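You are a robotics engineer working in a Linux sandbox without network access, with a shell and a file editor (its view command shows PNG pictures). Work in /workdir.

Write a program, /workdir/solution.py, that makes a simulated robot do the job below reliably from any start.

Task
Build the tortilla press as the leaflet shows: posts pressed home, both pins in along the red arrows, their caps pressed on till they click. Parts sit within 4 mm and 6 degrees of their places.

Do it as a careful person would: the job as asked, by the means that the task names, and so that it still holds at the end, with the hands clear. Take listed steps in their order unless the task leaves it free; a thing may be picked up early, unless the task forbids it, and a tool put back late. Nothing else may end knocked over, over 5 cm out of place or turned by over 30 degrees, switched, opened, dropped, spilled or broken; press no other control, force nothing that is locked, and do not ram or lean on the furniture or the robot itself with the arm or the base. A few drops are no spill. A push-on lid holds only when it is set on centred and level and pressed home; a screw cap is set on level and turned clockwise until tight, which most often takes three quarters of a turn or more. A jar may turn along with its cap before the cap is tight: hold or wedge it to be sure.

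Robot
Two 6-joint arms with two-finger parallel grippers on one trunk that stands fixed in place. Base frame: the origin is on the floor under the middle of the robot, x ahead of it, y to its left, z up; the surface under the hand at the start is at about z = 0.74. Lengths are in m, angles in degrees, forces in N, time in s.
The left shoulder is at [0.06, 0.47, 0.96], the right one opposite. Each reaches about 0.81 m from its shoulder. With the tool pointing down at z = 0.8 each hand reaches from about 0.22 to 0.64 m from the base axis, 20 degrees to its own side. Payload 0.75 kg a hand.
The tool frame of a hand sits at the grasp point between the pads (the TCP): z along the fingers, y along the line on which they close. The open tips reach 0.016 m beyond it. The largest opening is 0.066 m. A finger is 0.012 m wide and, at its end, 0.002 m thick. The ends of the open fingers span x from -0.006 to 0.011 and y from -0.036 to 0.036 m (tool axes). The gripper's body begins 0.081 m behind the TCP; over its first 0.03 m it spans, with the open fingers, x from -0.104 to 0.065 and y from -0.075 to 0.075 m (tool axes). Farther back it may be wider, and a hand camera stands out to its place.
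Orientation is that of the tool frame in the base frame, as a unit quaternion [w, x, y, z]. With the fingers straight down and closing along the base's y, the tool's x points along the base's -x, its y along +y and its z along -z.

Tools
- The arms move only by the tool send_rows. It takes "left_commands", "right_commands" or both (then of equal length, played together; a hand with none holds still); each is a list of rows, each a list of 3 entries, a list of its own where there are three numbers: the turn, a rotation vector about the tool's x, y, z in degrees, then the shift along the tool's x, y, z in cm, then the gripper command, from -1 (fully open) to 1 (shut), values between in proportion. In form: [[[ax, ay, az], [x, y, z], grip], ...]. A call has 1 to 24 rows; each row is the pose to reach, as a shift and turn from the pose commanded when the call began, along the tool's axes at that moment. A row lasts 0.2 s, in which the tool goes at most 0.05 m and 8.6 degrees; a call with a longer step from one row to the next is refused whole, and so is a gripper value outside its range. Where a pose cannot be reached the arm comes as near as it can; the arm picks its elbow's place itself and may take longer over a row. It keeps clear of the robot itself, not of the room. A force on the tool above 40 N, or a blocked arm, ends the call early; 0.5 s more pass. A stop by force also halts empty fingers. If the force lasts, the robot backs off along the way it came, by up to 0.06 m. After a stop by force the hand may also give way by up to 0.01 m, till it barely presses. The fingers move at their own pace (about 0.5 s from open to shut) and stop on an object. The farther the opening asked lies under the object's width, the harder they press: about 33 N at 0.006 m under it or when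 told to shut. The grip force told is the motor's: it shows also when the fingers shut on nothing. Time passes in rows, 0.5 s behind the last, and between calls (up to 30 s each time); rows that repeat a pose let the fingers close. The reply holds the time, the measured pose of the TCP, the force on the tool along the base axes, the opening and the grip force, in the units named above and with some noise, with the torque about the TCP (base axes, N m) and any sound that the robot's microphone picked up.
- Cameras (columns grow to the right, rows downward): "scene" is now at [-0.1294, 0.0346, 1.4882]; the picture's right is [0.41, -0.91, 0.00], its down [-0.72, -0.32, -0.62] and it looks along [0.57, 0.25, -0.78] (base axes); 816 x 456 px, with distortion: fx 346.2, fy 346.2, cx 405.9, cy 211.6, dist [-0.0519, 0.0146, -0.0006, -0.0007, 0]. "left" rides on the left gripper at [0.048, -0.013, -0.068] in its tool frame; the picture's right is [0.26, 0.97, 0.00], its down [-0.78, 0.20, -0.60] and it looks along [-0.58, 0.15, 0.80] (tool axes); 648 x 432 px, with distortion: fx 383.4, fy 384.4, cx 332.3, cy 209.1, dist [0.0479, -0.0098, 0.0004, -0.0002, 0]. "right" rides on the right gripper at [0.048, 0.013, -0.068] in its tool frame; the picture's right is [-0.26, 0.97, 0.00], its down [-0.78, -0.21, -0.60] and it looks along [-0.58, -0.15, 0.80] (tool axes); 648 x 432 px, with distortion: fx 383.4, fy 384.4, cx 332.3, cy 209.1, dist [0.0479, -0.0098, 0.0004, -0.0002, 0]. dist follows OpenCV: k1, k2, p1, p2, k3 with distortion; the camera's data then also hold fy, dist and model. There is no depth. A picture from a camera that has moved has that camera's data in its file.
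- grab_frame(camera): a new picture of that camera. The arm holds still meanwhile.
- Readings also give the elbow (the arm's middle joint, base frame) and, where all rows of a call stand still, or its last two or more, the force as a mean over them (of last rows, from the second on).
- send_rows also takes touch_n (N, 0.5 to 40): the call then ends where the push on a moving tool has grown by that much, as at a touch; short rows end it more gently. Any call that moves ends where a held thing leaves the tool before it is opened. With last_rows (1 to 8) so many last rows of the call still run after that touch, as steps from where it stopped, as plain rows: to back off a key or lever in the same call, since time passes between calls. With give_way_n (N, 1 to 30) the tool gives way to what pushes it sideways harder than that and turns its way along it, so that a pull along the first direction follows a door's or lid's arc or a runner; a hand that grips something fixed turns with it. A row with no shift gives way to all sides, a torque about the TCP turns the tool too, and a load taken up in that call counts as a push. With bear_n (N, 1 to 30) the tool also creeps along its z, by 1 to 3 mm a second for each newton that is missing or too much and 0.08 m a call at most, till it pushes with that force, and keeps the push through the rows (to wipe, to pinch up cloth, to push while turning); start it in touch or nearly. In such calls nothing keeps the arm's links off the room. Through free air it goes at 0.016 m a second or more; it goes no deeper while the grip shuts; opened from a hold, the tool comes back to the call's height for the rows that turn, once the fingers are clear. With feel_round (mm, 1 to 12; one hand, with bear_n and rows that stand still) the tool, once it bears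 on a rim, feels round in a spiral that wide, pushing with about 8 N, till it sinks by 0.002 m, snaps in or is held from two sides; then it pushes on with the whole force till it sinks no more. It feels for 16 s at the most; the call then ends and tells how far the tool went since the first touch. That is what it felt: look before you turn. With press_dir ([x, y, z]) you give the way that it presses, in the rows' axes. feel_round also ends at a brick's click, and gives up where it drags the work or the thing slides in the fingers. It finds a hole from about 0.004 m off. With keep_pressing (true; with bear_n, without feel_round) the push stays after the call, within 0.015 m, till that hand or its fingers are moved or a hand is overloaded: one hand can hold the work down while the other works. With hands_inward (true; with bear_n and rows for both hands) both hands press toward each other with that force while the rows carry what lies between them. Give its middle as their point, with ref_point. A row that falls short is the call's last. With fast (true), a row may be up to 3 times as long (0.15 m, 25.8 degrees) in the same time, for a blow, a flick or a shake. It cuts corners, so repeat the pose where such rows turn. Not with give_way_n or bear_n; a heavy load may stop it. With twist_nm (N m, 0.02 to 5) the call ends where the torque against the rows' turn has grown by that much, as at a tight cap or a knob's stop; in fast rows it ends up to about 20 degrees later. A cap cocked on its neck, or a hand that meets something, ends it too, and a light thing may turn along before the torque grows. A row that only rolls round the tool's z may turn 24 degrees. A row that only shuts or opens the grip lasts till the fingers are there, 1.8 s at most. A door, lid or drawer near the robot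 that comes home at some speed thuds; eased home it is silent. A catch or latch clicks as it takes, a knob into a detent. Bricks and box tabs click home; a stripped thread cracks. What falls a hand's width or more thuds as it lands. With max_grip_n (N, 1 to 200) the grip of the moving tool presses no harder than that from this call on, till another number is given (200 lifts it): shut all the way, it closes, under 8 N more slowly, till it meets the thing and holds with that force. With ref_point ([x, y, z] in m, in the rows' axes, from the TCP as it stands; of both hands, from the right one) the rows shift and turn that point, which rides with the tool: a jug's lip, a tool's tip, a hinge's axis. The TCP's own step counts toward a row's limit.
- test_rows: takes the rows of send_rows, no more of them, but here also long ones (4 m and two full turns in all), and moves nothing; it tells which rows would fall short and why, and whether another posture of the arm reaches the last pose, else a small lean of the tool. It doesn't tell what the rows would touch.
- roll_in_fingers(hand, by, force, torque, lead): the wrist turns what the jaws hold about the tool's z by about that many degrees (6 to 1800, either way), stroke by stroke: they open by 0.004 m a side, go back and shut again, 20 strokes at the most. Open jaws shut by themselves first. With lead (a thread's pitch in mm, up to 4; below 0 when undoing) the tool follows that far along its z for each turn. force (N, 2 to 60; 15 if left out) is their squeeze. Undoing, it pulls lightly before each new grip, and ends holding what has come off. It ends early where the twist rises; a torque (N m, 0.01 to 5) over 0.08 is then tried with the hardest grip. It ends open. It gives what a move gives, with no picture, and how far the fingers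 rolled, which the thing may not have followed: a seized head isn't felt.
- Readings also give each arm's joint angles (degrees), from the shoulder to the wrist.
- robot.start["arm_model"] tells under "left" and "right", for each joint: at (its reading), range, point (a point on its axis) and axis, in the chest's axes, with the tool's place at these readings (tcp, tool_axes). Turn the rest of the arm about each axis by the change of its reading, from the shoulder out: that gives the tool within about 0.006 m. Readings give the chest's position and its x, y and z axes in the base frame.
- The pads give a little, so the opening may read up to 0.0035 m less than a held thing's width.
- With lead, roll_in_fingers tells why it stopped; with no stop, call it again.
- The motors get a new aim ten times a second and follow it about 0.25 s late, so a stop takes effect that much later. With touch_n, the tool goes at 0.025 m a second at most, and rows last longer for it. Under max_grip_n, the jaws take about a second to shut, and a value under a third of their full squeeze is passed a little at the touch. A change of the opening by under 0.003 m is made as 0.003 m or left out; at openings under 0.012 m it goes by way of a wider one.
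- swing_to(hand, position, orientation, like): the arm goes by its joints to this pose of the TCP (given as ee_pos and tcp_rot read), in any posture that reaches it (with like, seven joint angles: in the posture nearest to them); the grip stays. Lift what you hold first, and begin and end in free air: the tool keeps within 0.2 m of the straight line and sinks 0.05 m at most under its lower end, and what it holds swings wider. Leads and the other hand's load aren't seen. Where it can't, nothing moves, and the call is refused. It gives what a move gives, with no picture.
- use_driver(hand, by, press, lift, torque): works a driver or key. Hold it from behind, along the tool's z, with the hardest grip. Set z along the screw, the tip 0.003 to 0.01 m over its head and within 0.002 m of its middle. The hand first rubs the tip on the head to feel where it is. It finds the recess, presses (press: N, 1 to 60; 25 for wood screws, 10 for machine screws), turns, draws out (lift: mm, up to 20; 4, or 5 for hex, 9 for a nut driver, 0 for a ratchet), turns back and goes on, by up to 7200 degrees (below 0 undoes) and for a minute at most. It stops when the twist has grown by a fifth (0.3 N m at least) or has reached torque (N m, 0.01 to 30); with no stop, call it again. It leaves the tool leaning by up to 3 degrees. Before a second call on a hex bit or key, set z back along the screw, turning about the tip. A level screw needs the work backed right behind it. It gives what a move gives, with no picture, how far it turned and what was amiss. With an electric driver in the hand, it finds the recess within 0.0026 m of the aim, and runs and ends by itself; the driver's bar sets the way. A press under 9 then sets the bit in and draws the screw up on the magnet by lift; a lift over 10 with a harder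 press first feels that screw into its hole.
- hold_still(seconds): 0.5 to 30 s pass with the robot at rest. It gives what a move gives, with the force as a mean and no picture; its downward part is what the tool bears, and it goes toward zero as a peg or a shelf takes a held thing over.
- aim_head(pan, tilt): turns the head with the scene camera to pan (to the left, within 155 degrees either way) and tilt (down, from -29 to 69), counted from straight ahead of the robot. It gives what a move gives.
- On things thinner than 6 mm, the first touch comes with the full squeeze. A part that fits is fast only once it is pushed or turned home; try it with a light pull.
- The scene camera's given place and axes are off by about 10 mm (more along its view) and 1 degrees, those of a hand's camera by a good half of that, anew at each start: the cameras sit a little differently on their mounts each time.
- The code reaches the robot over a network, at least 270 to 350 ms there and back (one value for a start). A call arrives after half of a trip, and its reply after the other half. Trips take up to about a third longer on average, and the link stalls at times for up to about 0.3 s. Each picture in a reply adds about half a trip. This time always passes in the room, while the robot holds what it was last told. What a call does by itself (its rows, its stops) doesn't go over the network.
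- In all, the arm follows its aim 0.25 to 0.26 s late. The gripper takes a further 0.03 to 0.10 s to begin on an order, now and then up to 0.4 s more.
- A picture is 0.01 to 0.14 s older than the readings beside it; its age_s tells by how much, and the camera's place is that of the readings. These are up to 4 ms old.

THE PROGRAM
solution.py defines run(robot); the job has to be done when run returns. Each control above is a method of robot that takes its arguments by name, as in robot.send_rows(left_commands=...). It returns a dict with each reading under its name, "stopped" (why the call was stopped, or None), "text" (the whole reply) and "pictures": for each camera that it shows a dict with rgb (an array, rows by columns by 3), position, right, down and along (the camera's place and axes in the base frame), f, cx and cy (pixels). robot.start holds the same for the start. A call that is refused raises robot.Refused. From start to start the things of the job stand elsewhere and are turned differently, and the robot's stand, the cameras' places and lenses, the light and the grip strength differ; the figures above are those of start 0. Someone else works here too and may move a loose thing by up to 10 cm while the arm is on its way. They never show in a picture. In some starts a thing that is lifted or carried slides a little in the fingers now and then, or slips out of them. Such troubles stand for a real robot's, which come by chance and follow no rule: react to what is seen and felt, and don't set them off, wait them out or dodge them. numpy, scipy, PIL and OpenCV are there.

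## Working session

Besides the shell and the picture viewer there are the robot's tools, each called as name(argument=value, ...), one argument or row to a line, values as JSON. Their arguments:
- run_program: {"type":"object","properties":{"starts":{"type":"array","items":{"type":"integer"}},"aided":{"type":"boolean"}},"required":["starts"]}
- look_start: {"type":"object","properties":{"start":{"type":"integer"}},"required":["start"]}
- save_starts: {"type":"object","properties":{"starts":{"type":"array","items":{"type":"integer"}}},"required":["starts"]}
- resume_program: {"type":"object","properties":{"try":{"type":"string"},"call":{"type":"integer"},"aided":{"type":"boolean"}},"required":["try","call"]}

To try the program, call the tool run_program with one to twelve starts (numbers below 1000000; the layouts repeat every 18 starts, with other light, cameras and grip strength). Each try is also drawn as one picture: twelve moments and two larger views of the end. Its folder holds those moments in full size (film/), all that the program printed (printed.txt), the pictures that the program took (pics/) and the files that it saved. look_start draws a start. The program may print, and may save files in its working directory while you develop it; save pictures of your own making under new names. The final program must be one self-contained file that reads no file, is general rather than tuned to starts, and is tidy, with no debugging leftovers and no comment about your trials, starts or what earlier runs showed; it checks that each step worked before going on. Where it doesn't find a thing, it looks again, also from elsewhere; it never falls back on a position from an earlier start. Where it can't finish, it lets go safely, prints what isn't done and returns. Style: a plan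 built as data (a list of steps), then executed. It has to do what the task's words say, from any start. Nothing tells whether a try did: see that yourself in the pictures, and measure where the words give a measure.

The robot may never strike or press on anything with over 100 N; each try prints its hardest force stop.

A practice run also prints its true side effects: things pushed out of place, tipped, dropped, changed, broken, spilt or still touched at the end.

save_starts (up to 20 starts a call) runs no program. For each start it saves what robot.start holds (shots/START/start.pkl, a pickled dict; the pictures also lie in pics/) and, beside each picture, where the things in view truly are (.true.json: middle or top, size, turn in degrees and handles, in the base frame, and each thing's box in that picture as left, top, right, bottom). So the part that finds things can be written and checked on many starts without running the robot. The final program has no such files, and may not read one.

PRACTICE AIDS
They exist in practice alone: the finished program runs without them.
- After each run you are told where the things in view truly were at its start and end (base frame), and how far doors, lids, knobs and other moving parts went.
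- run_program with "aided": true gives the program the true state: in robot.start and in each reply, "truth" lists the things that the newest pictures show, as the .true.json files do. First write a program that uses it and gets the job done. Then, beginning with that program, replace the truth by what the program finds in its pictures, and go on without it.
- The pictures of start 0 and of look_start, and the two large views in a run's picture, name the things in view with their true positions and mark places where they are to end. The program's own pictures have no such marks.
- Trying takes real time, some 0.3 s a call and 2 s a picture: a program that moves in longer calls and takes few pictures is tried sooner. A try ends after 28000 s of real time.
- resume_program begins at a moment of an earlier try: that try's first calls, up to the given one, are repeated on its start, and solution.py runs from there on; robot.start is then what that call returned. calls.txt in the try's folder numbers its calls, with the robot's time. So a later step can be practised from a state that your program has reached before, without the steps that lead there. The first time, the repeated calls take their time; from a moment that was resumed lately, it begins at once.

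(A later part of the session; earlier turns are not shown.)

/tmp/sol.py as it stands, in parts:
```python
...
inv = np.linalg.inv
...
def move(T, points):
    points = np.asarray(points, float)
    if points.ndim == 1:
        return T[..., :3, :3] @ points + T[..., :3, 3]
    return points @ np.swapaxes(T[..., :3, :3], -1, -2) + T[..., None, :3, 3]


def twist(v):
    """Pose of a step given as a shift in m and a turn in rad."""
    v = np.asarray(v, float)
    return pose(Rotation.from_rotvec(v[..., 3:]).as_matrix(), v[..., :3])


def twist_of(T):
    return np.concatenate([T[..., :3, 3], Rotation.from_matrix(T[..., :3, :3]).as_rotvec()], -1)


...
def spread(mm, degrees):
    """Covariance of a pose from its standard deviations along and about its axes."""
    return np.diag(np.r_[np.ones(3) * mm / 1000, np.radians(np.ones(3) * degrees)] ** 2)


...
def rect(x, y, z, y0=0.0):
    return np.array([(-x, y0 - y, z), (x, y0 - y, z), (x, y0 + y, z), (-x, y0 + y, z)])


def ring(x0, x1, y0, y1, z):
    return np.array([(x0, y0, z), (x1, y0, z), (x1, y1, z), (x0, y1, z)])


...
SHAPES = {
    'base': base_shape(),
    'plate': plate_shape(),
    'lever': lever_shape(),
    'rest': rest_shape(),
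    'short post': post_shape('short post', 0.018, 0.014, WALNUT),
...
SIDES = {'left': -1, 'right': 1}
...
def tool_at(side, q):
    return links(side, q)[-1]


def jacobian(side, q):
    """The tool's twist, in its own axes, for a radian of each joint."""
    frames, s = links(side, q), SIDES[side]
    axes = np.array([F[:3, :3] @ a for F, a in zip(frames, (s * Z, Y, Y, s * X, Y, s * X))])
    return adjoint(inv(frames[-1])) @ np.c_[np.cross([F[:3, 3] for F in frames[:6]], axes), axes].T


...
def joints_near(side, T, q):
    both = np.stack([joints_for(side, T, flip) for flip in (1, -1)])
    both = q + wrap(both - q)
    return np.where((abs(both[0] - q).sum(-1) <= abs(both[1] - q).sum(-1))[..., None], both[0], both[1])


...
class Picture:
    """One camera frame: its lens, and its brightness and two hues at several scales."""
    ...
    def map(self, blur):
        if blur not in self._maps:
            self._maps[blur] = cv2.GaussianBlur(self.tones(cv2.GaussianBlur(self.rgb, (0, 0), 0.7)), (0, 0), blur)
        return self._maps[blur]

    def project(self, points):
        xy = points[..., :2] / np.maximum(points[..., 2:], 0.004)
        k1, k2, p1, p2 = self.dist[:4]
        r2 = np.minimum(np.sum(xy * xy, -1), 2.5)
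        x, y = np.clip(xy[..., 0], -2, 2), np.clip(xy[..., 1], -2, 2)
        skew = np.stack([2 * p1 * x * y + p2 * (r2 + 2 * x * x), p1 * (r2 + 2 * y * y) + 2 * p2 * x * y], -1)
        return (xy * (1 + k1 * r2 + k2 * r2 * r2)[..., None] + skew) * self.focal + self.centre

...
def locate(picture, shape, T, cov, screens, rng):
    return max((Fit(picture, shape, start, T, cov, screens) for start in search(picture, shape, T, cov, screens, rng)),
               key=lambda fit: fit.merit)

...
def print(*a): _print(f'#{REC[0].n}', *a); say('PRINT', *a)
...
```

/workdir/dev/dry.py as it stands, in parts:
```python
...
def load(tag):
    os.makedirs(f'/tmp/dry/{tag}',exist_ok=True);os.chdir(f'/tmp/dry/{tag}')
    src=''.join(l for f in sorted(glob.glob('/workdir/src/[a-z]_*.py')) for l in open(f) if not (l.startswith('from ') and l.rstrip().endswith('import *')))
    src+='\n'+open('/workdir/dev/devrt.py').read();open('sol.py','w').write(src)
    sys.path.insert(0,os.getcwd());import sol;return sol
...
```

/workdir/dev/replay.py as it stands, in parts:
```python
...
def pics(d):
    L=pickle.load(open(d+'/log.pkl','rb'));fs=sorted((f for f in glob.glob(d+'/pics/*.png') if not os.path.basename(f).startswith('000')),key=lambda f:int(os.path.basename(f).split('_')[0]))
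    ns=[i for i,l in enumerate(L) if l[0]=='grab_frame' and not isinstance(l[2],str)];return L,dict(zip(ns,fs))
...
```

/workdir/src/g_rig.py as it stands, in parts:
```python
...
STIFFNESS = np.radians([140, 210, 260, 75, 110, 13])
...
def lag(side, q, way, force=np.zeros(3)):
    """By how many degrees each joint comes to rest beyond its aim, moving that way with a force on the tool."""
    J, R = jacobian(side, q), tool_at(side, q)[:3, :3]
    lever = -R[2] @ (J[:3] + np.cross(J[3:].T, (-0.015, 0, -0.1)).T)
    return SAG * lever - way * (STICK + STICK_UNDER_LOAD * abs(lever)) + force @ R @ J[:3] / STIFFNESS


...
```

View /workdir/runs/010_start23/film.png

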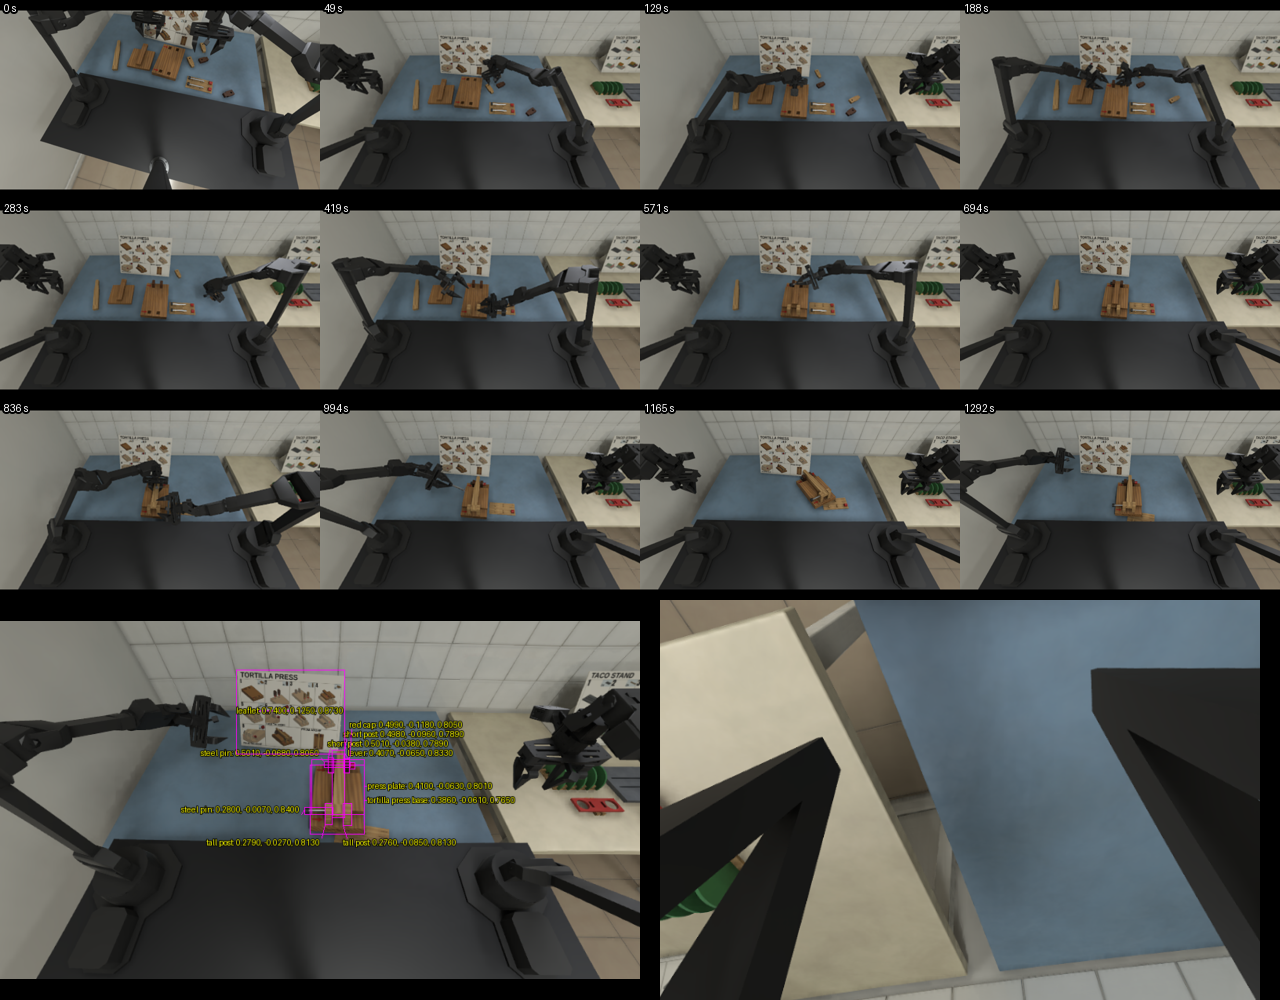

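```bash
cd /workdir; ls pics | head -30; ls runs/010_start23/film; head -20 runs/010_start23/calls.txt; grep -c . runs/010_start23/calls.txt; python3 -c "
import pickle
L=pickle.load(open('runs/010_start23/log.pkl','rb'))
print(L[30][0],L[30][2].keys()); print(L[30][2]['text'])
for l in L:
    if l[0]=='grab_frame' and l[2].get('truth'):
        for x in l[2]['truth']: print(x)
        break
"
```

```text
a.png
b.png
c.png
m0.png
m1.png
m2.png
00_0s.png
01_49s.png
02_129s.png
03_188s.png
04_283s.png
05_419s.png
06_571s.png
07_694s.png
08_836s.png
09_994s.png
10_1165s.png
11_1292s.png
1 2.4 s swing_to
2 4.6 s swing_to
3 6.1 s aim_head
4 6.8 s grab_frame
5 19.1 s swing_to
6 19.5 s grab_frame
7 22.7 s swing_to
8 23.0 s grab_frame
9 25.2 s swing_to
10 25.6 s grab_frame
11 28.1 s swing_to
12 30.9 s swing_to
13 31.2 s grab_frame
14 34.4 s swing_to
15 34.7 s grab_frame
16 37.2 s swing_to
17 37.5 s grab_frame
18 42.0 s swing_to
19 42.3 s grab_frame
20 45.8 s send_rows
748
grab_frame dict_keys(['stopped', 'text', 'taken', 'truth', 'pictures'])
taken
{'name': 'tortilla press base', 'centre': [0.45, 0.079, 0.757], 'size': [0.17, 0.276, 0.034], 'yaw': -96.0, 'tilt': 0, 'foot_top_z': [0.74, 0.774]}
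{'name': 'press plate', 'centre': [0.451, 0.285, 0.761], 'size': [0.17, 0.212, 0.042], 'yaw': -90.0, 'tilt': 0, 'foot_top_z': [0.74, 0.782]}
{'name': 'lever', 'centre': [0.433, 0.479, 0.751], 'size': [0.036, 0.285, 0.022], 'yaw': -75.0, 'tilt': 0, 'foot_top_z': [0.74, 0.762]}
{'name': 'steel pin', 'centre': [0.341, -0.129, 0.757], 'size': [0.022, 0.022, 0.108], 'yaw': -3.0, 'tilt': 90, 'foot_top_z': [0.745, 0.769]}
{'name': 'steel pin', 'centre': [0.293, -0.126, 0.757], 'size': [0.022, 0.022, 0.108], 'yaw': -3.0, 'tilt': 90, 'foot_top_z': [0.745, 0.769]}
{'name': 'short post', 'centre': [0.285, -0.343, 0.75], 'size': [0.02, 0.036, 0.068], 'yaw': 122.0, 'tilt': 90, 'foot_top_z': [0.74, 0.76]}
{'name': 'short post', 'centre': [0.527, -0.165, 0.75], 'size': [0.02, 0.036, 0.068], 'yaw': -59.0, 'tilt': 90, 'foot_top_z': [0.74, 0.76]}
{'name': 'tall post', 'centre': [0.649, -0.152, 0.75], 'size': [0.02, 0.032, 0.09], 'yaw': -164.0, 'tilt': 90, 'foot_top_z': [0.74, 0.76]}
{'name': 'tall post', 'centre': [0.484, -0.074, 0.75], 'size': [0.02, 0.032, 0.09], 'yaw': -153.0, 'tilt': 90, 'foot_top_z': [0.74, 0.76]}
{'name': 'red cap', 'centre': [0.336, -0.223, 0.756], 'size': [0.022, 0.022, 0.02], 'yaw': -3.0, 'tilt': 90, 'foot_top_z': [0.744, 0.768]}
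{'name': 'red cap', 'centre': [0.288, -0.22, 0.756], 'size': [0.022, 0.022, 0.02], 'yaw': -3.0, 'tilt': 90, 'foot_top_z': [0.744, 0.768]}
```

```bash
cd /workdir; W=150 dev/lg 010_start23 483 576 | grep -v -E '^#[0-9]+ (left|right) (base|short post|tall post|plate|pin|cap)' | head -90
```

```text
#483 < hold left p [434.8 477.6 759.7] F [-0.9, 0.4, 0.4] op 0.0352 off [-0.8 0. 0.4 -0. -0.1 -0.] 
#485 < placings left lever 1.2 n 1 
#488 < inspect out 79.2 aside 1.0 deg 2.1 [0.2 1.2 79.2 1.4 -1.6 -0.1] 
#491 > enter left lever lever[0. -112. 76.] (right left)
#491 > line_up left lever lever[0. -112. 76.] 0.031 (right left) 0
#493 < inspect out 34.8 aside 2.3 deg 1.3 [-1.6 1.8 34.8 -0.2 1.2 -0.3] 
#498 < settle 1.17 
#499 < advance (0.02) out 21.9 aside 0.7 deg 0.2 [0.7 -0. 21.9 0. -0.2 -0.1] left p [391.2 23.9 858.1] F [1.1, -1.5, -2.2] op 0.0352 
#501 < inspect out 27.5 aside 0.7 deg 2.7 [0.4 -0. 27.5 -2.7 -0.1 -0.2] 
#502 > line_up left lever lever[0. -112. 76.] 0.031 (right left) 0
#504 < inspect out 31.1 aside 0.7 deg 2.7 [0.2 0.1 31.1 -2.7 -0.2 -0.2] 
#505 < settle 0.58 
#507 < inspect out 28.7 aside 0.5 deg 0.4 [-0.1 0.5 28.7 0.3 0.1 -0.2] 
#512 < settle 0.47 
#513 < advance (0.02) out 21.4 aside 0.3 deg 0.1 [0.3 0.1 21.4 -0. -0.1 -0.] left p [390.7 24.4 857.6] F [-3.0, 2.3, -1.5] op 0.0352 
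#515 < inspect out 27.6 aside 0.5 deg 3.0 [0.4 -0.2 27.6 -3. -0.2 -0.2] 
#516 > line_up left lever lever[0. -112. 76.] 0.031 (right left) 0.0008
#518 < inspect out 31.2 aside 1.1 deg 3.1 [0.6 0.3 31.2 -3.1 -0.1 -0.1] 
#522 < settle 0.36 
#524 < inspect out 31.4 aside 1.0 deg 0.3 [1.1 -0.2 31.4 0.1 -0.2 0.1] 
#524 < settle 0.36 
#525 < advance (0.02) out 19.9 aside 0.5 deg 0.3 [-0.5 -0.2 19.9 -0.2 0.2 0.2] left p [389.9 25.7 855.8] F [-4.1, 4.0, -3.5] op 0.0352 
#527 right lever: True seen 182 sh 0.80 su 10 [-0.1 0.6 7.5 -4.1 -0.2 0.1] err [6.1 -1.1 -1.5]
#527 < inspect out 28.6 aside 1.2 deg 4.4 [-0.1 0.3 28.7 -4.4 0.1 0.3] 
#528 > line_up left lever lever[0. -112. 76.] 0.031 (right left) -0.0008
#530 < inspect out 32.7 aside 1.4 deg 4.7 [-0. 0.5 32.8 -4.6 0.1 0.5] 
#533 < settle 0.50 
#535 < inspect out 31.2 aside 0.5 deg 0.1 [-0.5 -0.3 31.2 -0.1 0.1 -0.] 
#535 < settle 0.47 
#536 < advance (0.02) out 21.6 aside 0.5 deg 0.2 [0.6 0.2 21.6 -0. -0.2 0.] left p [389.1 24.4 858.2] F [1.0, -2.7, -0.7] op 0.0352 
#538 < inspect out 26.9 aside 0.7 deg 2.8 [-0. 0.1 26.9 -2.8 -0.2 -0.2] 
#539 > line_up left lever lever[0. -112. 76.] 0.031 (right left) 0.0016
#541 < inspect out 31.4 aside 0.6 deg 3.0 [0.2 -0. 31.4 -3. -0.2 -0.2] 
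#543 < settle 0.28 
#545 < inspect out 31.0 aside 1.7 deg 0.3 [1.7 0.3 31. 0.2 -0. 0.3] 
#545 < settle 0.38 
#546 < advance (0.02) out 19.4 aside 1.1 deg 0.3 [-1.1 -0.1 19.4 -0.1 0.2 -0.1] left p [388.6 25.6 855.7] F [-2.9, 3.8, -1.8] op 0.0352 
#548 < inspect out 27.5 aside 1.5 deg 4.1 [-0.9 0.5 27.5 -4. 0.2 -0.1] 
#549 > line_up left lever lever[0. -112. 76.] 0.031 (right left) -0.0016
#551 < inspect out 32.3 aside 1.2 deg 4.3 [-0.4 0.3 32.4 -4.3 0.3 0.1] cpu 1.0
#557 < settle 0.60 
#559 < inspect out 31.9 aside 1.1 deg 0.3 [-1. 0.3 31.9 0.1 -0.2 -0.1] 
#563 < settle 0.40 
#564 < advance (0.02) out 17.5 aside 2.3 deg 0.5 [-1.4 -1.9 17.5 -0.3 0.4 -0.2] left p [386.4 25.9 853.2] F [-1.7, 2.0, -2.7] op 0.0352 
#566 < inspect out 17.2 aside 1.7 deg 0.4 [-1.1 -1.4 17.2 -0.2 0.3 -0.1] 
#567 < advance (0.004 0) out 3.9 aside 1.1 deg 0.3 [-0.7 1. 3.9 0.1 0.3 -0.1] left p [389.4 25.2 840.5] F [2.1, -2.1, -2.3] op 0.0352 
#569 < inspect out 4.0 aside 1.3 deg 0.3 [-0.4 1.3 4. 0. 0.3 -0.1] 
#570 < settle 0.60 
#571 < advance (-0.001 2.5) out -0.8 aside 0.3 deg 0.1 [-0.2 0.1 -0.8 0.1 0. -0.1] left p [388.6 25.2 835.6] F [0.6, 0.1, -0.3] op 0.0352 
#571 > finish lever left lever lever[0. -112. 76.] (right left) 0.0018 0.002
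#571 > let_go left base
#572 < push [0. 0. 1.] left p [388.5 25.6 835.7] F [-3.1, 4.4, -1.6] op 0.0352 
```

```bash
cd /workdir; W=160 dev/lg 010_start23 577 646 | head -90; ls -la --time-style=full-iso runs/010_start*/log.txt runs/010_start*/solution.py; tail -qn1 runs/010_start*/log.txt
```

```text
#577 < inspect out -0.9 aside 0.3 deg 0.2 [0.1 0.3 -0.9 -0. -0.2 -0.1] 
#577 ======== 10 lever pin t=936.1 cpu=85
#577 > begin pin[-39. -112. 87.]
#577 > take_stock
#580 > centre_base 9
#580 > offer (pin 1) pin[-39. -112. 87.] (left right)
#580 > bring (pin 1) pin[-39. -112. 87.] (left right)
#580 < placings left pin 1 0.7 n 13 
#580 < placings right pin 1 inf n 0 
#580 > pick_for (pin 1) {left right}
#580 < by_air inf 
#580 < by_air 1.564 cpu 1.9
#580 < transfers 5.064 cpu 2.2
#580 > pick right pin 1 G[51. 0. 11. 0. 180. 0.] [300. -87. 757. 0. 0. -93.] [54. 22. 105. 0. 53. 147.]
#580 > close_on right pin 1 G[51. 0. 11. 0. 180. 0.] [54. 22. 105. 0. 53. 147.]
#583 right pin 1: True seen 118 sh 0.98 su 12 [-2.5 -1.1 0.5 -0.1 -0.1 -1.2] err [5.9 -2.6 0.5]
#585 right pin 1: True seen 176 sh 0.98 su 6 [-1.5 -0.1 0.7 -0. 0.3 -0.3] err [5.8 -2.4 0.7]
#586 < settle 1.20 
#587 < hold right p [296.5 -136.1 769.] F [1.3, 1.9, -1.1] op 0.0088 off [-1. 0. 0.5 0. -0.1 0.] 
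#589 right pin 1: True seen 84 sh 1.00 su 1 [0. 0.3 1. -0. -0.2 -0.2] err [6.1 -3.3 2.1]
#589 < placings right pin 1 inf n 0 
#589 < by_air 1.119 
#589 < transfers 4.619 
#589 > pass_over right pin 1 [73. 36. 79. -70. 29. -135.] [0. 0. 0. -150. -0. -0.] G[-17. 0. 5. 0. 90. 0.] [22. -11. 126. 56. 52. 13.]
#591 REFUSED swing_to it found no way there; nothing moved
#593 REFUSED swing_to it found no way there; nothing moved
#595 REFUSED swing_to it found no way there; nothing moved
#599 right pin 1: True seen 81 sh 1.00 su 0 [0. 0.1 0.2 -0. -0.1 -0.1] err [5.3 -2.4 2.4]
#599 > close_on left pin 1 G[-17. 0. 5. 0. 90. 0.] [22. -11. 126. 56. 52. 13.]
#602 left pin 1: True seen 84 sh 0.95 su 1 [-1.3 0.9 -0.7 -0. -0.3 0.1] err [4.6 -1. 3.]
#604 left pin 1: True seen 114 sh 0.91 su 1 [0.1 0.3 -0. -0. -0.2 -0.1] err [4.6 -0.9 2.2]
#605 < settle 1.19 
#606 < hold left p [342. 174.6 975.4] F [0.7, -0.5, -0.3] op 0.0206 off [-1. -0. 0.6 -0. 0.2 -0.] 
#609 left pin 1: True seen 113 sh 0.76 su 6 [0.7 0. -0.3 -0. -1.2 1.5] err [4.8 -2.4 1.1]
#609 < placings left pin 1 0.6 n 1 
#614 left lever: True seen 84 sh 0.93 su 11 [-0.3 0.3 1.2 0.1 1.1 0.7] err [4.1 -6.1 -0.4]
#614 left tall post 2: False seen 22 sh 0.44 su 0 [0. -0.1 -0.2 0. 0. 0.] err [3.2 -5.8 1.7]
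#614 left pin 1: True seen 113 sh 0.77 su 1 [-0.4 -0.1 -0.1 -0. 0. 0.3] err [3.7 -0.8 0.4]
#614 < inspect out 119.9 aside 33.7 deg 2.2 [-119.8 -37.1 3.7 0. -0.1 2.2] 
#617 > enter left pin 1 pin[-39. -112. 87.] (right left)
#617 > line_up left pin 1 pin[-39. -112. 87.] 0.099 (right left) 0
#619 right tall post 2: True seen 69 sh 0.70 su 11 [-2.7 -0.4 -0.4 0.1 -0.6 -0.3] err [3.4 -5.7 0.7]
#619 right pin 1: True seen 140 sh 0.82 su 1 [-0. 0.3 0.4 -0. -0.1 0.1] err [5. 0.3 -0.5]
#619 left pin 1: True seen 113 sh 0.82 su 0 [0.1 -0.1 -0.1 -0. 0.1 0.] err [5. 0.2 -0.4]
#619 < inspect out 101.8 aside 3.1 deg 0.1 [-101.8 -2.9 0.1 0. -0.1 -0.1] cpu 1.2
#625 < settle 0.97 
#627 right pin 1: True seen 131 sh 0.81 su 0 [-0.1 0.1 0.1 -0. 0.2 -0.] err [4.4 -0.7 -0.2]
#627 left pin 1: True seen 115 sh 0.77 su 1 [-0. -0. -0.1 -0. 0.3 -0.1] err [4.4 -0.7 -0.2]
#627 < inspect out 98.0 aside 2.2 deg 0.2 [-98. -2. 0.3 0. 0. -0.1] 
#631 < settle 0.54 
#632 < advance (0.088) out 87.6 aside 1.2 deg 0.1 [-87.6 -0.4 -1. 0. 0. -0.1] left p [289. 175.4 820.6] F [0.3, 2.2, 0.6] op 0.0206 
#634 right pin 1: True seen 116 sh 0.77 su 1 [4.3 -0.1 0.7 0.1 1.5 -0.1] err [3.2 -4.3 0.3]
#634 left pin 1: True seen 88 sh 0.83 su 1 [-4.2 0. -0.5 -0.1 -5.7 0.1] err [7.5 -0.4 0.]
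#634 < inspect out 85.5 aside 6.7 deg 4.1 [-85.3 -1.2 -0.4 0. -4.1 -0.2] cpu 1.4
#635 < advance (0.068 1.5) out 68.4 aside 1.4 deg 0.1 [-68.4 1.1 -0.8 -0. -0.1 0.1] left p [288.2 156.1 820.3] F [-2.2, 2.8, -0.4] op 0.0206 
#636 < advance (0.048 1.5) out 47.4 aside 1.2 deg 0.1 [-47.4 0.5 -1. -0. -0. 0.1] left p [285.7 135.3 821.8] F [-0.9, 1.5, -1.3] op 0.0206 
#637 < advance (0.03 1.5) out 32.7 aside 2.7 deg 0.4 [-32.7 1.1 -1.8 0. 0.3 0.3] left p [283.4 120.8 821.7] F [-2.7, 11.0, 1.2] op 0.0206 
#638 < advance (0.004 1.5) out 5.7 aside 7.8 deg 1.0 [-5.7 1.9 -5.9 -0. 0.8 0.5] left p [276.5 94.3 822.] F [-6.5, 11.8, 1.5] op 0.0204 
#638 > finish lever pin left pin 1 pin[-39. -112. 87.] (right left) 0.01 0.004
#638 > let_go left base
#639 < push [0. 0. 0.65] left p [276.4 94.4 822.1] F [0.1, 1.7, -0.7] op 0.0204 
#644 right base: False seen 106 sh 0.03 su 0 [-0.1 0. -0. 0. 0. -0.1] err [3.1 11.1 0.]
#644 left base: True seen 139 sh 0.89 su 14 [13.3 2.9 2.6 0.6 -0.1 8.6] err [4.2 -2.1 2.1]
#644 right tall post 2: True seen 47 sh 0.94 su 16 [2.2 -0.6 -0.8 -0.3 1.3 0.] err [3.8 -3.4 0.5]
#644 right pin 1: False seen 43 sh 0.33 su 1 [2.6 -0. -0.9 0.1 0.1 0.] err [-2.5 -36.5 -1.5]
#644 left pin 1: True seen 68 sh 0.73 su 14 [-21.1 1.3 9.5 0.2 6.1 -1.1] err [2.1 -15.1 -2.2]
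#644 < inspect out 26.7 aside 8.2 deg 7.0 [-26. 2.5 3.7 -0. 7. -0.5] cpu 1.3
#644 PRINT lever pin: the pin is 26.7 mm short of its place and 8.2 mm aside
#644 > recover
#644 > begin pin[-39. -112. 87.]
#644 > take_stock
-rw-r--r-- 1 agent agent  61439 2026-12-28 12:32:21.086921602 +0000 runs/010_start19/log.txt
-rw-r--r-- 1 agent agent 123237 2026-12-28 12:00:10.203481130 +0000 runs/010_start19/solution.py
-rw-r--r-- 1 agent agent 116854 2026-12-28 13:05:58.631006699 +0000 runs/010_start23/log.txt
-rw-r--r-- 1 agent agent 123237 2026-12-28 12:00:11.150284988 +0000 runs/010_start23/solution.py
-rw-r--r-- 1 agent agent 136847 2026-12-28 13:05:38.799005862 +0000 runs/010_start27/log.txt
-rw-r--r-- 1 agent agent 123237 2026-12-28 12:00:11.270397423 +0000 runs/010_start27/solution.py
-rw-r--r-- 1 agent agent  38988 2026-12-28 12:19:52.126928397 +0000 runs/010_start31/log.txt
-rw-r--r-- 1 agent agent 123237 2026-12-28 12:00:10.963719694 +0000 runs/010_start31/solution.py
#394  END 645.5 cpu=58
#757  END 1291.6 cpu=154
#797  END 1338.7 cpu=177
#233  END 355.6 cpu=36
```

```bash
cd /workdir; for d in runs/008_* runs/007_*; do echo $d $(stat -c %y $d/solution.py | cut -c12-19) $(stat -c %y $d/calls.txt | cut -c12-19) $(tail -n1 $d/calls.txt); done; W=170 dev/lg 010_start19 200 240 | head -50
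```

```text
runs/008_start27 10:42:19 00:00:00 31 50.9 s grab_frame
runs/008_start28 10:43:14 00:00:00 31 57.2 s grab_frame
runs/008_start29 10:42:51 00:00:00 30 53.5 s grab_frame
runs/008_start30 10:42:47 00:00:00 38 70.5 s grab_frame
runs/008_start31 10:42:20 00:00:00 41 66.2 s send_rows
runs/008_start32 10:42:17 00:00:00 38 67.1 s grab_frame
runs/008_start33 10:42:48 00:00:00 19 31.5 s swing_to
runs/008_start34 10:42:44 00:00:00 41 66.2 s send_rows
runs/008_start35 10:42:22 00:00:00 19 35.2 s swing_to
runs/007_start18 10:34:43 00:00:00 29 53.3 s grab_frame
runs/007_start19 10:34:43 00:00:00 78 154.5 s send_rows
runs/007_start20 10:35:07 00:00:00 91 171.2 s send_rows
runs/007_start21 10:34:42 00:00:00 19 36.0 s swing_to
runs/007_start22 10:35:06 00:00:00 41 67.4 s send_rows
runs/007_start23 10:34:43 00:00:00 19 33.1 s swing_to
runs/007_start24 10:35:28 00:00:00 19 34.0 s swing_to
runs/007_start25 10:35:07 00:00:00 19 31.8 s swing_to
runs/007_start26 10:35:06 00:00:00 30 53.8 s grab_frame
#203 < inspect out 0.1 aside 0.5 deg 0.4 [0.1 0.4 0.1 0.3 0.2 0.1] 
#203 ======== 6 plate t=357.4 cpu=34
#203 > begin plate[0. 0. 34.]
#203 > take_stock
#206 > centre_base 9
#206 > offer (plate) plate[0. 0. 34.] (left right)
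#206 > bring (plate) plate[0. 0. 34.] (left right)
#206 < placings left plate 1.1 n 5 
#206 < placings right plate 0.2 n 11 
#206 > pick_for (plate) {left right}
#206 > pick left plate G[-0. 7. 40. -116. 116. 20.] [340. 207. 740. 0. 0. -69.] [54. 15. 117. -28. 46. 94.]
#206 > close_on left plate G[-0. 7. 40. -116. 116. 20.] [54. 15. 117. -28. 46. 94.]
#211 find left plate True True sh 0.73 [340. 207. 740.1 0.1 0.1 -68.6] err [1.6 -1.3 0.1]
#213 < settle 0.55 
#214 < hold left p [346.5 209.7 780.1] F [2.1, -2.2, 0.2] op 0.0357 off [-0.5 -0. -0.2 -0. 0.1 -0.] 
#216 left plate: False seen 306 sh 0.54 su 1 [-0.2 -0.8 -0.3 0.3 0.2 0.2] err [2.4 -1.1 0.3]
#216 < placings left plate 1.3 n 1 
#217 STOPPED stopped (left hand): the held thing left the tool; the commanded pose is now the measured one
#217 PRINT plate: the plate slipped out of the left hand
#217 > recover
#217 > begin plate[0. 0. 34.]
#217 > take_stock
#219 > centre_base 9
#219 > offer (plate) plate[0. 0. 34.] (left right)
#219 > bring (plate) plate[0. 0. 34.] (left right)
#219 < placings left plate 1.1 n 5 
#219 < placings right plate 0.2 n 11 
#219 > pick_for (plate) {left right}
#219 > pick left plate G[-0. 7. 40. -116. 116. 20.] [365. 166. 740. 0. -0. -72.] [54. 22. 106. -26. 48. 89.]
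#219 > close_on left plate G[-0. 7. 40. -116. 116. 20.] [54. 22. 106. -26. 48. 89.]
#226 < settle 0.47 
#227 < hold left p [371.7 167.5 780.2] F [1.1, -1.6, 0.1] op 0.0357 off [-0.2 -0. -0.2 -0. 0.1 -0.] 
#229 left plate: False seen 306 sh 0.55 su 0 [-0.1 -0.4 0. 0.2 0. -0.] err [1.3 -2.1 0.2]
#229 < placings left plate 1.3 n 1 
#233 < inspect out 87.6 aside 1.9 deg 1.6 [2. 1.1 86.2 0.7 -1.4 -0.1] 
#236 > enter left plate plate[0. 0. 34.] (right left)
#236 > line_up left plate plate[0. 0. 34.] 0.031 (right left) 0
#238 < inspect out 39.6 aside 2.0 deg 0.6 [2. 0.2 38.8 0.4 -0.5 -0.1] 
```

```bash
cd /workdir; for d in runs/008_* runs/007_*; do echo $d $(stat -c %y $d/solution.py | cut -c12-19) $(stat -c %y $d/log.pkl | cut -c12-19) $(tail -n1 $d/calls.txt); done; python3 - <<'E'
import pickle
L=pickle.load(open('/workdir/runs/010_start19/log.pkl','rb'))
for i in (215,216,217,218): 
    l=L[i]; print(i,l[0],{k:v for k,v in l[2].items() if k in('time','left_ee_pos','left_opening','stopped','heard')} )
print(L[217][1]);print(L[217][2]['text'])
E
```

```text
runs/008_start27 10:42:19 10:44:18 31 50.9 s grab_frame
runs/008_start28 10:43:14 10:45:13 31 57.2 s grab_frame
runs/008_start29 10:42:51 10:44:46 30 53.5 s grab_frame
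runs/008_start30 10:42:47 10:45:20 38 70.5 s grab_frame
runs/008_start31 10:42:20 10:44:45 41 66.2 s send_rows
runs/008_start32 10:42:17 10:44:52 38 67.1 s grab_frame
runs/008_start33 10:42:48 10:44:00 19 31.5 s swing_to
runs/008_start34 10:42:44 10:45:01 41 66.2 s send_rows
runs/008_start35 10:42:22 10:43:44 19 35.2 s swing_to
runs/007_start18 10:34:43 10:36:30 29 53.3 s grab_frame
runs/007_start19 10:34:43 10:38:42 78 154.5 s send_rows
runs/007_start20 10:35:07 10:39:26 91 171.2 s send_rows
runs/007_start21 10:34:42 10:36:00 19 36.0 s swing_to
runs/007_start22 10:35:06 10:37:11 41 67.4 s send_rows
runs/007_start23 10:34:43 10:35:56 19 33.1 s swing_to
runs/007_start24 10:35:28 10:36:32 19 34.0 s swing_to
runs/007_start25 10:35:07 10:36:15 19 31.8 s swing_to
runs/007_start26 10:35:06 10:36:49 30 53.8 s grab_frame
215 send_rows {'stopped': None, 'time': 382.9, 'left_ee_pos': [0.347, 0.2161, 0.8223], 'left_opening': 0.0357}
216 grab_frame {'stopped': None}
217 swing_to {'stopped': 'stopped (left hand): the held thing left the tool; the commanded pose is now the measured one', 'time': 385.6, 'left_ee_pos': [0.3816, 0.1514, 0.8603], 'left_opening': 0.0}
218 swing_to {'stopped': None, 'time': 387.9, 'left_ee_pos': [0.2101, 0.4723, 1.0709], 'left_opening': 0.0}
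{'hand': 'left', 'position': [0.4082522834442639, 0.029997621719613524, 0.968964634971835], 'like': [59.80041244523281, 30.15446620611072, 0.0, 68.65947995872516, -25.9587183188915, 65.62206176549908, 83.5910137973225], 'orientation': [0.245791951704668, -0.1362350673212611, 0.9579669484221062, -0.057668437121352854]}
time: 385.6
left_ee_pos: [0.3816, 0.1514, 0.8603]
left_tcp_rot: [0.201, -0.178, 0.963, 0.017]
left_ft_force: [4.1, -5.8, -2.9]
left_ft_torque: [0.08, 0.07, 0.05]
left_opening: 0.0
left_finger_force: 22.9
left_joint angles: [54.2, 22.8, 0.0, 101.6, -28.6, 50.7, 92.4]
left_elbow: [0.16, 0.331, 1.2128]
right_ee_pos: [0.2151, -0.4662, 1.0715]
right_tcp_rot: [0.009, -0.027, 1.0, 0.007]
right_ft_force: [-0.4, -0.2, 0.0]
right_ft_torque: [0.0, 0.04, 0.03]
right_opening: 0.041
right_finger_force: 0.0
right_joint angles: [0.3, -39.7, 0.0, 121.6, 0.9, 97.1, -2.8]
right_elbow: [-0.0861, -0.471, 1.229]
chest position: [-0.0, 0.0001, 0.9599]
chest axes: [[1.0, 0.0, 0.0], [0.0, 1.0, 0.0], [0.0, 0.0, 1.0]]
head pan, tilt: [0.1, 53.0]
stopped (left hand): the held thing left the tool; the commanded pose is now the measured one
```

```bash
cd /workdir; grep -h TEXT runs/010_*/log.txt | sed -E 's/^#[0-9]+ +//; s/[0-9.]+/N/g' | sort | uniq -c | sort -rn | head; for r in 19 23 27 31; do echo $r $(grep -E '> (enter|line_up)' runs/010_start$r/log.txt | awk '{ if ($3=="enter") printf " %s%s:", $5, ($6=="post"?"P":""); else printf "+"}'); done; grep -n 'rest: True' runs/010_start23/log.txt | grep -v scene | head; grep -E 'cap [12]: True' runs/010_start23/log.txt | grep -v scene | head -5
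```

```text
    128 TEXT stops so far: N, the hardest at N N
     59 TEXT stops so far: N
     17 TEXT heard: snap
      1 TEXT right hand out of reach, approached as far as the arm can: row N (row N: the arm would meet the robot's body; short by N m and N degrees)
      1 TEXT heard: thud
19 shortP:++ shortP:+ tallP:+ tallP:+ plate:+ pin:+
23 shortP:+ shortP:+ tallP:+ tallP:+ plate:+ pin:+++++ cap:+ lever:++++++ pin:+
27 shortP:++++ shortP:+ tallP:+ tallP:+ plate:+ pin:++++++ pin:++ cap:+ lever:+ pin:++++
31 shortP:+ shortP:++ tallP:+
18:#6     left  rest: True seen 102 sh 0.99 su 1 [ 0.2 -0.4  0.8 -0.1 -0.2 -0.3] err [-2.6 -0.4  0.1]
38:#10    left  rest: True seen 34 sh 1.00 su 1 [0.2 0.1 0.9 0.  0.1 0. ] 
49:#13    right rest: True seen 84 sh 0.89 su 2 [ 4.5 -1.8  0.4 -0.  -1.1 -0.2] err [-1.5 -6.8  0.3]
69:#17    right rest: True seen 257 sh 0.99 su 4 [-0.2  2.9  0.4  0.4  0.6  0. ] err [ 2.9 -7.  -0.1]
#421         right cap 2: True seen 24 sh 1.00 su 6 [ 1.4 -2.7 -0.9 -0.1 -0.   0. ] err [ 4.2 -4.2  0.9]
#423         right cap 2: True seen 79 sh 0.98 su 2 [-0.9 -0.4 -1.1 -0.1  0.4 -0.2] err [ 4.1 -3.3  0.5]
#427       right cap 2: True seen 68 sh 1.00 su 2 [-1.5  0.1  1.  -0.  -2.  -0.3] err [ 4.  -4.1 -0.4]
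#429    right cap 2: True seen 73 sh 0.97 su 0 [-0.  -0.  -0.1  0.  -0.2 -0.1] err [ 3.9 -3.1  0.7]
#434   left  cap 2: True seen 58 sh 0.87 su 1 [-0.   0.5 -0.3 -0.2  4.6  0.5] err [ 4.5 -3.5 -0.6]
```

```bash
cd /workdir; python3 - <<'E'
import sys; sys.path.insert(0,'dev')
from replay import pics
import cv2,numpy as np
L,P=pics('runs/010_start23')
ims=[]
for n in (421,423,583,585):
    im=cv2.imread(P[n]); ims.append(cv2.convertScaleAbs(cv2.rotate(im,cv2.ROTATE_180),alpha=1.4))
cv2.imwrite('/tmp/a.png',np.vstack([np.hstack(ims[:2]),np.hstack(ims[2:])]))
E
```

```text
(no output)
```

View /tmp/a.png

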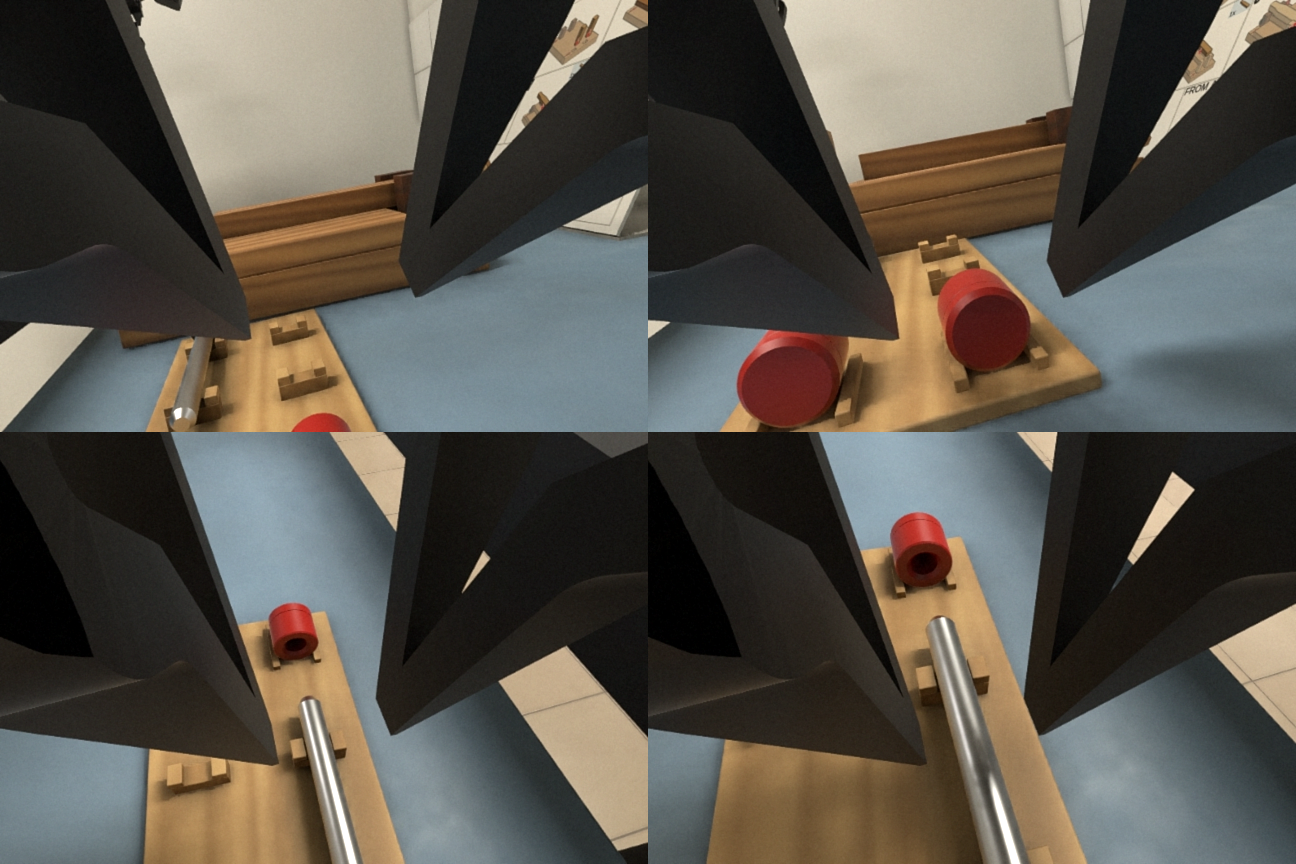

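```bash
cd /workdir; cat > /tmp/rails.py <<'E'
import sys,pickle,json; sys.path.insert(0,'/workdir/src'); sys.path.insert(0,'/workdir/dev')
from h_look import *
D=pickle.load(open('/tmp/rp/010_start23.pkl','rb'))
ims=[]
for n,nm in ((423,'cap 2'),(585,'pin 1')):
    e=[e for e in D if e['n']==n and e['name']==nm][0]
    dd=json.load(open(e['file'][:-3]+'json'));dd['rgb']=cv2.imread(e['file'])[:,:,::-1].copy();p=Picture(dd,e['table'])
    rest=e['after']@inv(e['local'])
    f=locate(p,SHAPES['rest'],rest,spread(1.5,1),[],np.random.default_rng(0)); print(f.share,f.seen,twist_of(inv(rest)@f.T)*1e3)
    if n==585: rest=f.T
    print('cap in rest',twist_of(inv(rest)@e['after'])*1e3)
    k=4;im=cv2.resize(cv2.convertScaleAbs(cv2.imread(e['file']),alpha=1.4),None,fx=k,fy=k,interpolation=cv2.INTER_CUBIC)
    def poly(P,c):
        uv=(p.project(move(rest,P))+.5)*k; cv2.polylines(im,[np.rint(uv).astype(np.int32)],True,c,1)
    for y in (-.024,.024):
        for s in (-1,1):
            poly(ring(.055,.081,y+s*.008,y+s*.0115,.008),(0,255,0)); poly(ring(.055,.081,y+s*.008,y+s*.0115,.004),(255,0,0))
    poly(rect(.088,.046,.004),(0,255,255))
    c=p.project(move(rest,np.array([.068,.024 if n==423 else -.024,.01])))*k
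    im=cv2.getRectSubPix(im,(760,700),tuple(map(float,c)));ims.append(cv2.rotate(im,cv2.ROTATE_180))
cv2.imwrite('/tmp/a.png',np.hstack(ims))
E
python3 /tmp/rails.py
```

```text
0.7452842029747045 221.95626904238236 [ 0.73452534  0.22708813 -0.14601147  5.37797337 -2.0039011  -0.20369296]
cap in rest [ 5.91896867e+01  2.34417960e+01  1.61601011e+01  1.67516109e+00
  5.77377741e-02 -4.51066454e-01]
0.6064661113275753 287.0710331565436 [  1.01739076  -0.46779468  -0.25435563   1.61715719  -5.45463944
 -20.460387  ]
cap in rest [-69.13153914 -24.86110056  17.13204186   1.3353824   -0.32211178
  12.65102536]
```

View /tmp/a.png

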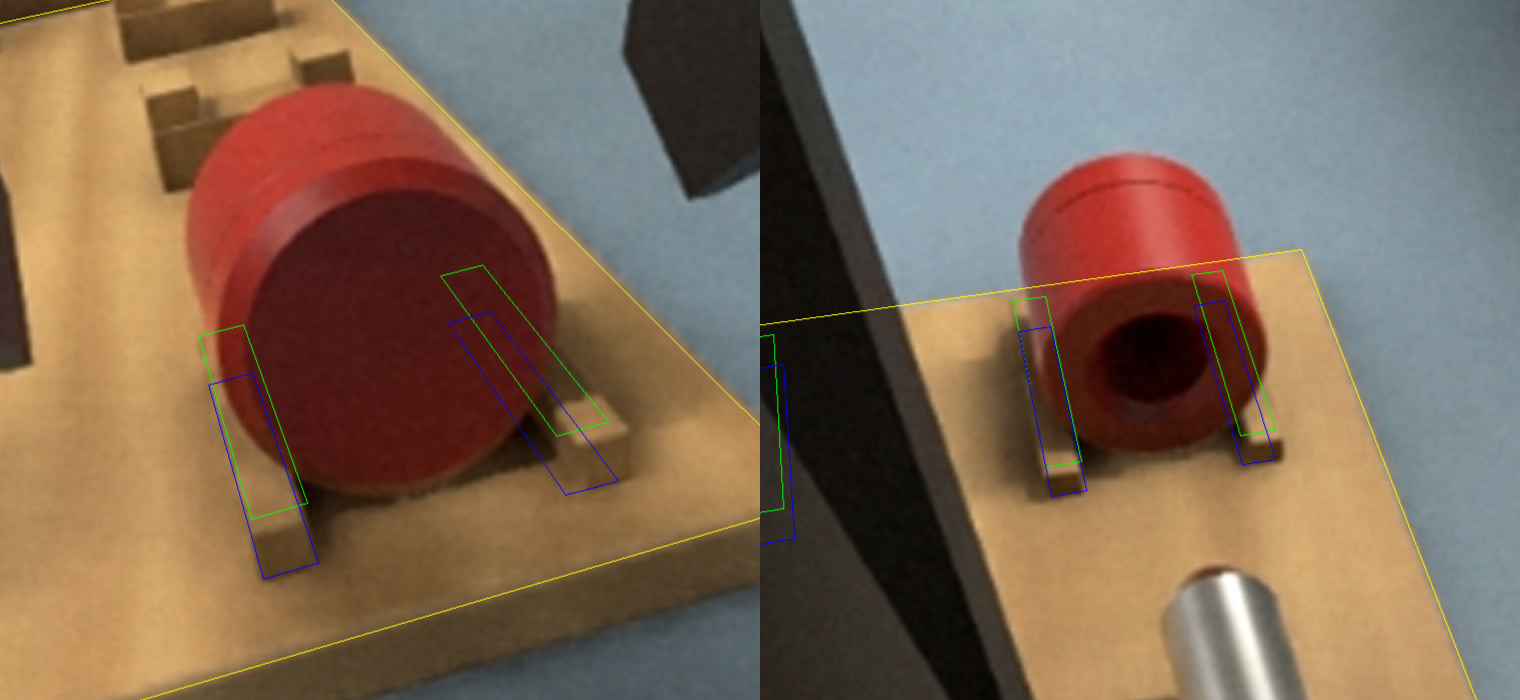

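```bash
cd /workdir; grep -n -B6 -A6 "out of reach, appr" runs/010_*/log.txt | cut -c1-260; python3 - <<'E'
import pickle,glob
for d in glob.glob('/workdir/runs/0*/log.pkl'):
    L=pickle.load(open(d,'rb'))
    for i,l in enumerate(L):
        if not isinstance(l[2],str) and 'out of reach' in l[2].get('text',''):
            print(d,i,len(list(l[1].values())[0]),{k:v for k,v in l[2].items() if not k.startswith(('left_','right_','chest','text','truth','pictures'))},[x for x in l[2]['text'].split('\n') if 'reach' in x])
E
```

```text
runs/010_start27/log.txt-332-#164  < advance (0) out 0.8 aside 1.2 deg 0.3 [ 0.2 -1.1  0.8 -0.2 -0.1 -0. ] right p [266.2 -37.5 809. ] F [-0.7, -1.3, 1.7] op 0.0351 
runs/010_start27/log.txt-333-#165  < push [0. 0. 8.] right p [266.8 -38.  808.8] F [1.4, 3.2, 3.8] op 0.0351 
runs/010_start27/log.txt-334-#166  < push [ 0.  0. 14.] right p [267.2 -38.6 808.8] F [1.7, 3.6, 11.2] op 0.0351 
runs/010_start27/log.txt-335-#167  < push [ 0.  0. 20.] right p [267.3 -38.7 808.7] F [1.0, 2.4, 18.3] op 0.0351 
runs/010_start27/log.txt-336-#168  TEXT heard: snap
runs/010_start27/log.txt-337-#168  < push [ 0.  0. 26.] right p [266.8 -39.2 807.4] F [3.6, 9.8, 16.9] op 0.0351 
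runs/010_start27/log.txt:338:#169  TEXT right hand out of reach, approached as far as the arm can: row 2 (row 2: the arm would meet the robot's body; short by 0.006 m and 1.0 degrees)
runs/010_start27/log.txt-339-#169  < push [ 0.  0. 32.] right p [266.8 -39.2 807.4] F [3.6, 7.7, 17.7] op 0.0351 
runs/010_start27/log.txt-340-#169  > finish second short post right short post 2 short post[-29. 112.  34.] (left right) 0.002 0.002
runs/010_start27/log.txt-341-#169   > let_go right base
runs/010_start27/log.txt-342-#170    < push [0. 0. 0.] right p [265.9 -39.  807.6] F [0.1, 0.0, -8.4] op 0.0351 
runs/010_start27/log.txt-343-#170    > back_off right 0.0451
runs/010_start27/log.txt-344-#175   left  base: True seen 206 sh 0.96 su 1 [-0.7  0.  -0.1 -0.   0.1  0.2] err [10.   0.6 -0. ]
/workdir/runs/006_start11/log.pkl 17 9 {'stopped': None, 'time': 29.7, 'right hand out of reach, approached as far as the arm can': "row 6 (row 6: the arm would meet the robot's body; short by 0.004 m and 0.0 degrees)", "right joints allow a turn about the tool's z of": [260.0, -80.0], 'head pan, tilt': [8.6, 47.2]} ["right hand out of reach, approached as far as the arm can: row 6 (row 6: the arm would meet the robot's body; short by 0.004 m and 0.0 degrees)"]
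/workdir/runs/006_start11/log.pkl 19 10 {'stopped': None, 'time': 33.5, 'right hand out of reach, approached as far as the arm can': "row 2 (row 2: the arm would meet the robot's body; short by 0.006 m and 0.0 degrees)", "right joints allow a turn about the tool's z of": [30.0, 0.0], 'head pan, tilt': [8.6, 47.2]} ["right hand out of reach, approached as far as the arm can: row 2 (row 2: the arm would meet the robot's body; short by 0.006 m and 0.0 degrees)"]
/workdir/runs/010_start27/log.pkl 169 6 {'stopped': None, 'time': 294.1, 'right hand out of reach, approached as far as the arm can': "row 2 (row 2: the arm would meet the robot's body; short by 0.006 m and 1.0 degrees)", "right joints allow a turn about the tool's z of": [10.0, -200.0], 'head pan, tilt': [0.0, 53.0]} ["right hand out of reach, approached as far as the arm can: row 2 (row 2: the arm would meet the robot's body; short by 0.006 m and 1.0 degrees)"]
/workdir/runs/006_start8/log.pkl 19 6 {'stopped': None, 'time': 31.9, 'right hand out of reach, approached as far as the arm can': "row 6 (row 6: the arm would meet the robot's body; short by 0.007 m and 1.0 degrees)", "right joints allow a turn about the tool's z of": [0.0, -10.0], 'head pan, tilt': [-12.7, 45.2]} ["right hand out of reach, approached as far as the arm can: row 6 (row 6: the arm would meet the robot's body; short by 0.007 m and 1.0 degrees)"]
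```

```bash
cd /workdir; cat > /tmp/aim.py <<'E'
import sys,pickle; sys.path.insert(0,'/workdir/src')
from g_rig import *
np.set_printoptions(suppress=True,precision=2,linewidth=160)
for run in ('010_start23','010_start27','010_start19'):
  L=pickle.load(open(f'/workdir/runs/{run}/log.pkl','rb'));aim={};E={'left':[],'right':[]}
  for n,k,r in L:
    if isinstance(r,str) or 'left_ee_pos' not in r: continue
    if n=='swing_to': aim[k['hand']]=np.delete(k['like'],2)
    for s in SIDES:
        if s+'_commands' in k and s in aim:
            a,p,g=k[s+'_commands'][-1]; aim[s]=joints_near(s,tool_at(s,aim[s])@twist(np.r_[np.array(p)/100,np.radians(a)]),aim[s])
    if r['stopped'] or 'out of reach' in r['text']: aim={};continue
    for s in aim:
        if k.get('hand')!=s and s+'_commands' not in k: continue
        q=np.delete(r[s+'_joint angles'],2);R=tool_at(s,q)[:3,:3];J=jacobian(s,q)
        tau=np.r_[np.array(r[s+'_ft_force'])@R,np.array(r[s+'_ft_torque'])@R]@J
        E[s].append(np.r_[q-aim[s]-lag(s,q,np.zeros(6)),tau/STIFFNESS])
  for s in E:
    e=np.array(E[s]);a,b=e[:,:6],e[:,6:]
    print(run,s,len(e),'plain',a.std(0),'with wrench',(a-b).std(0),'mean',(a-b).mean(0),'slope',(a*b).sum(0)/(b*b).sum(0))
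E
python3 /tmp/aim.py
```

```text
010_start23 left 262 plain [0.62 0.61 0.32 0.26 0.25 0.25] with wrench [0.22 0.53 0.23 0.22 0.39 0.25] mean [-0.   -0.09 -0.11  0.04  0.07 -0.03] slope [0.94 0.74 0.65 0.61 0.24 0.53]
010_start23 right 249 plain [0.51 0.83 0.4  0.49 0.32 0.28] with wrench [0.23 0.53 0.23 0.24 0.35 0.29] mean [-0.01 -0.09 -0.07  0.03  0.1   0.01] slope [0.91 0.99 0.76 0.97 0.45 0.48]
010_start27 left 137 plain [0.33 0.58 0.35 0.22 0.21 0.22] with wrench [0.18 0.53 0.24 0.24 0.38 0.23] mean [ 0.01 -0.1  -0.09  0.03 -0.04  0.01] slope [0.81 0.67 0.74 0.29 0.21 0.3 ]
010_start27 right 380 plain [0.19 0.77 0.35 0.42 0.3  0.33] with wrench [0.18 0.4  0.23 0.28 0.28 0.33] mean [ 0.02 -0.04 -0.09  0.03  0.1  -0.07] slope [0.56 1.07 0.69 0.91 0.55 0.57]
010_start19 left 87 plain [0.16 0.69 0.35 0.22 0.27 0.24] with wrench [0.23 0.65 0.31 0.26 0.5  0.25] mean [ 0.03 -0.15 -0.14 -0.01 -0.   -0.01] slope [0.09 0.6  0.53 0.3  0.15 0.29]
010_start19 right 164 plain [0.2  1.03 0.45 0.64 0.34 0.33] with wrench [0.29 0.49 0.27 0.32 0.38 0.33] mean [ 0.01 -0.01 -0.03  0.09  0.03 -0.08] slope [0.07 1.04 0.74 1.03 0.41 0.58]
```

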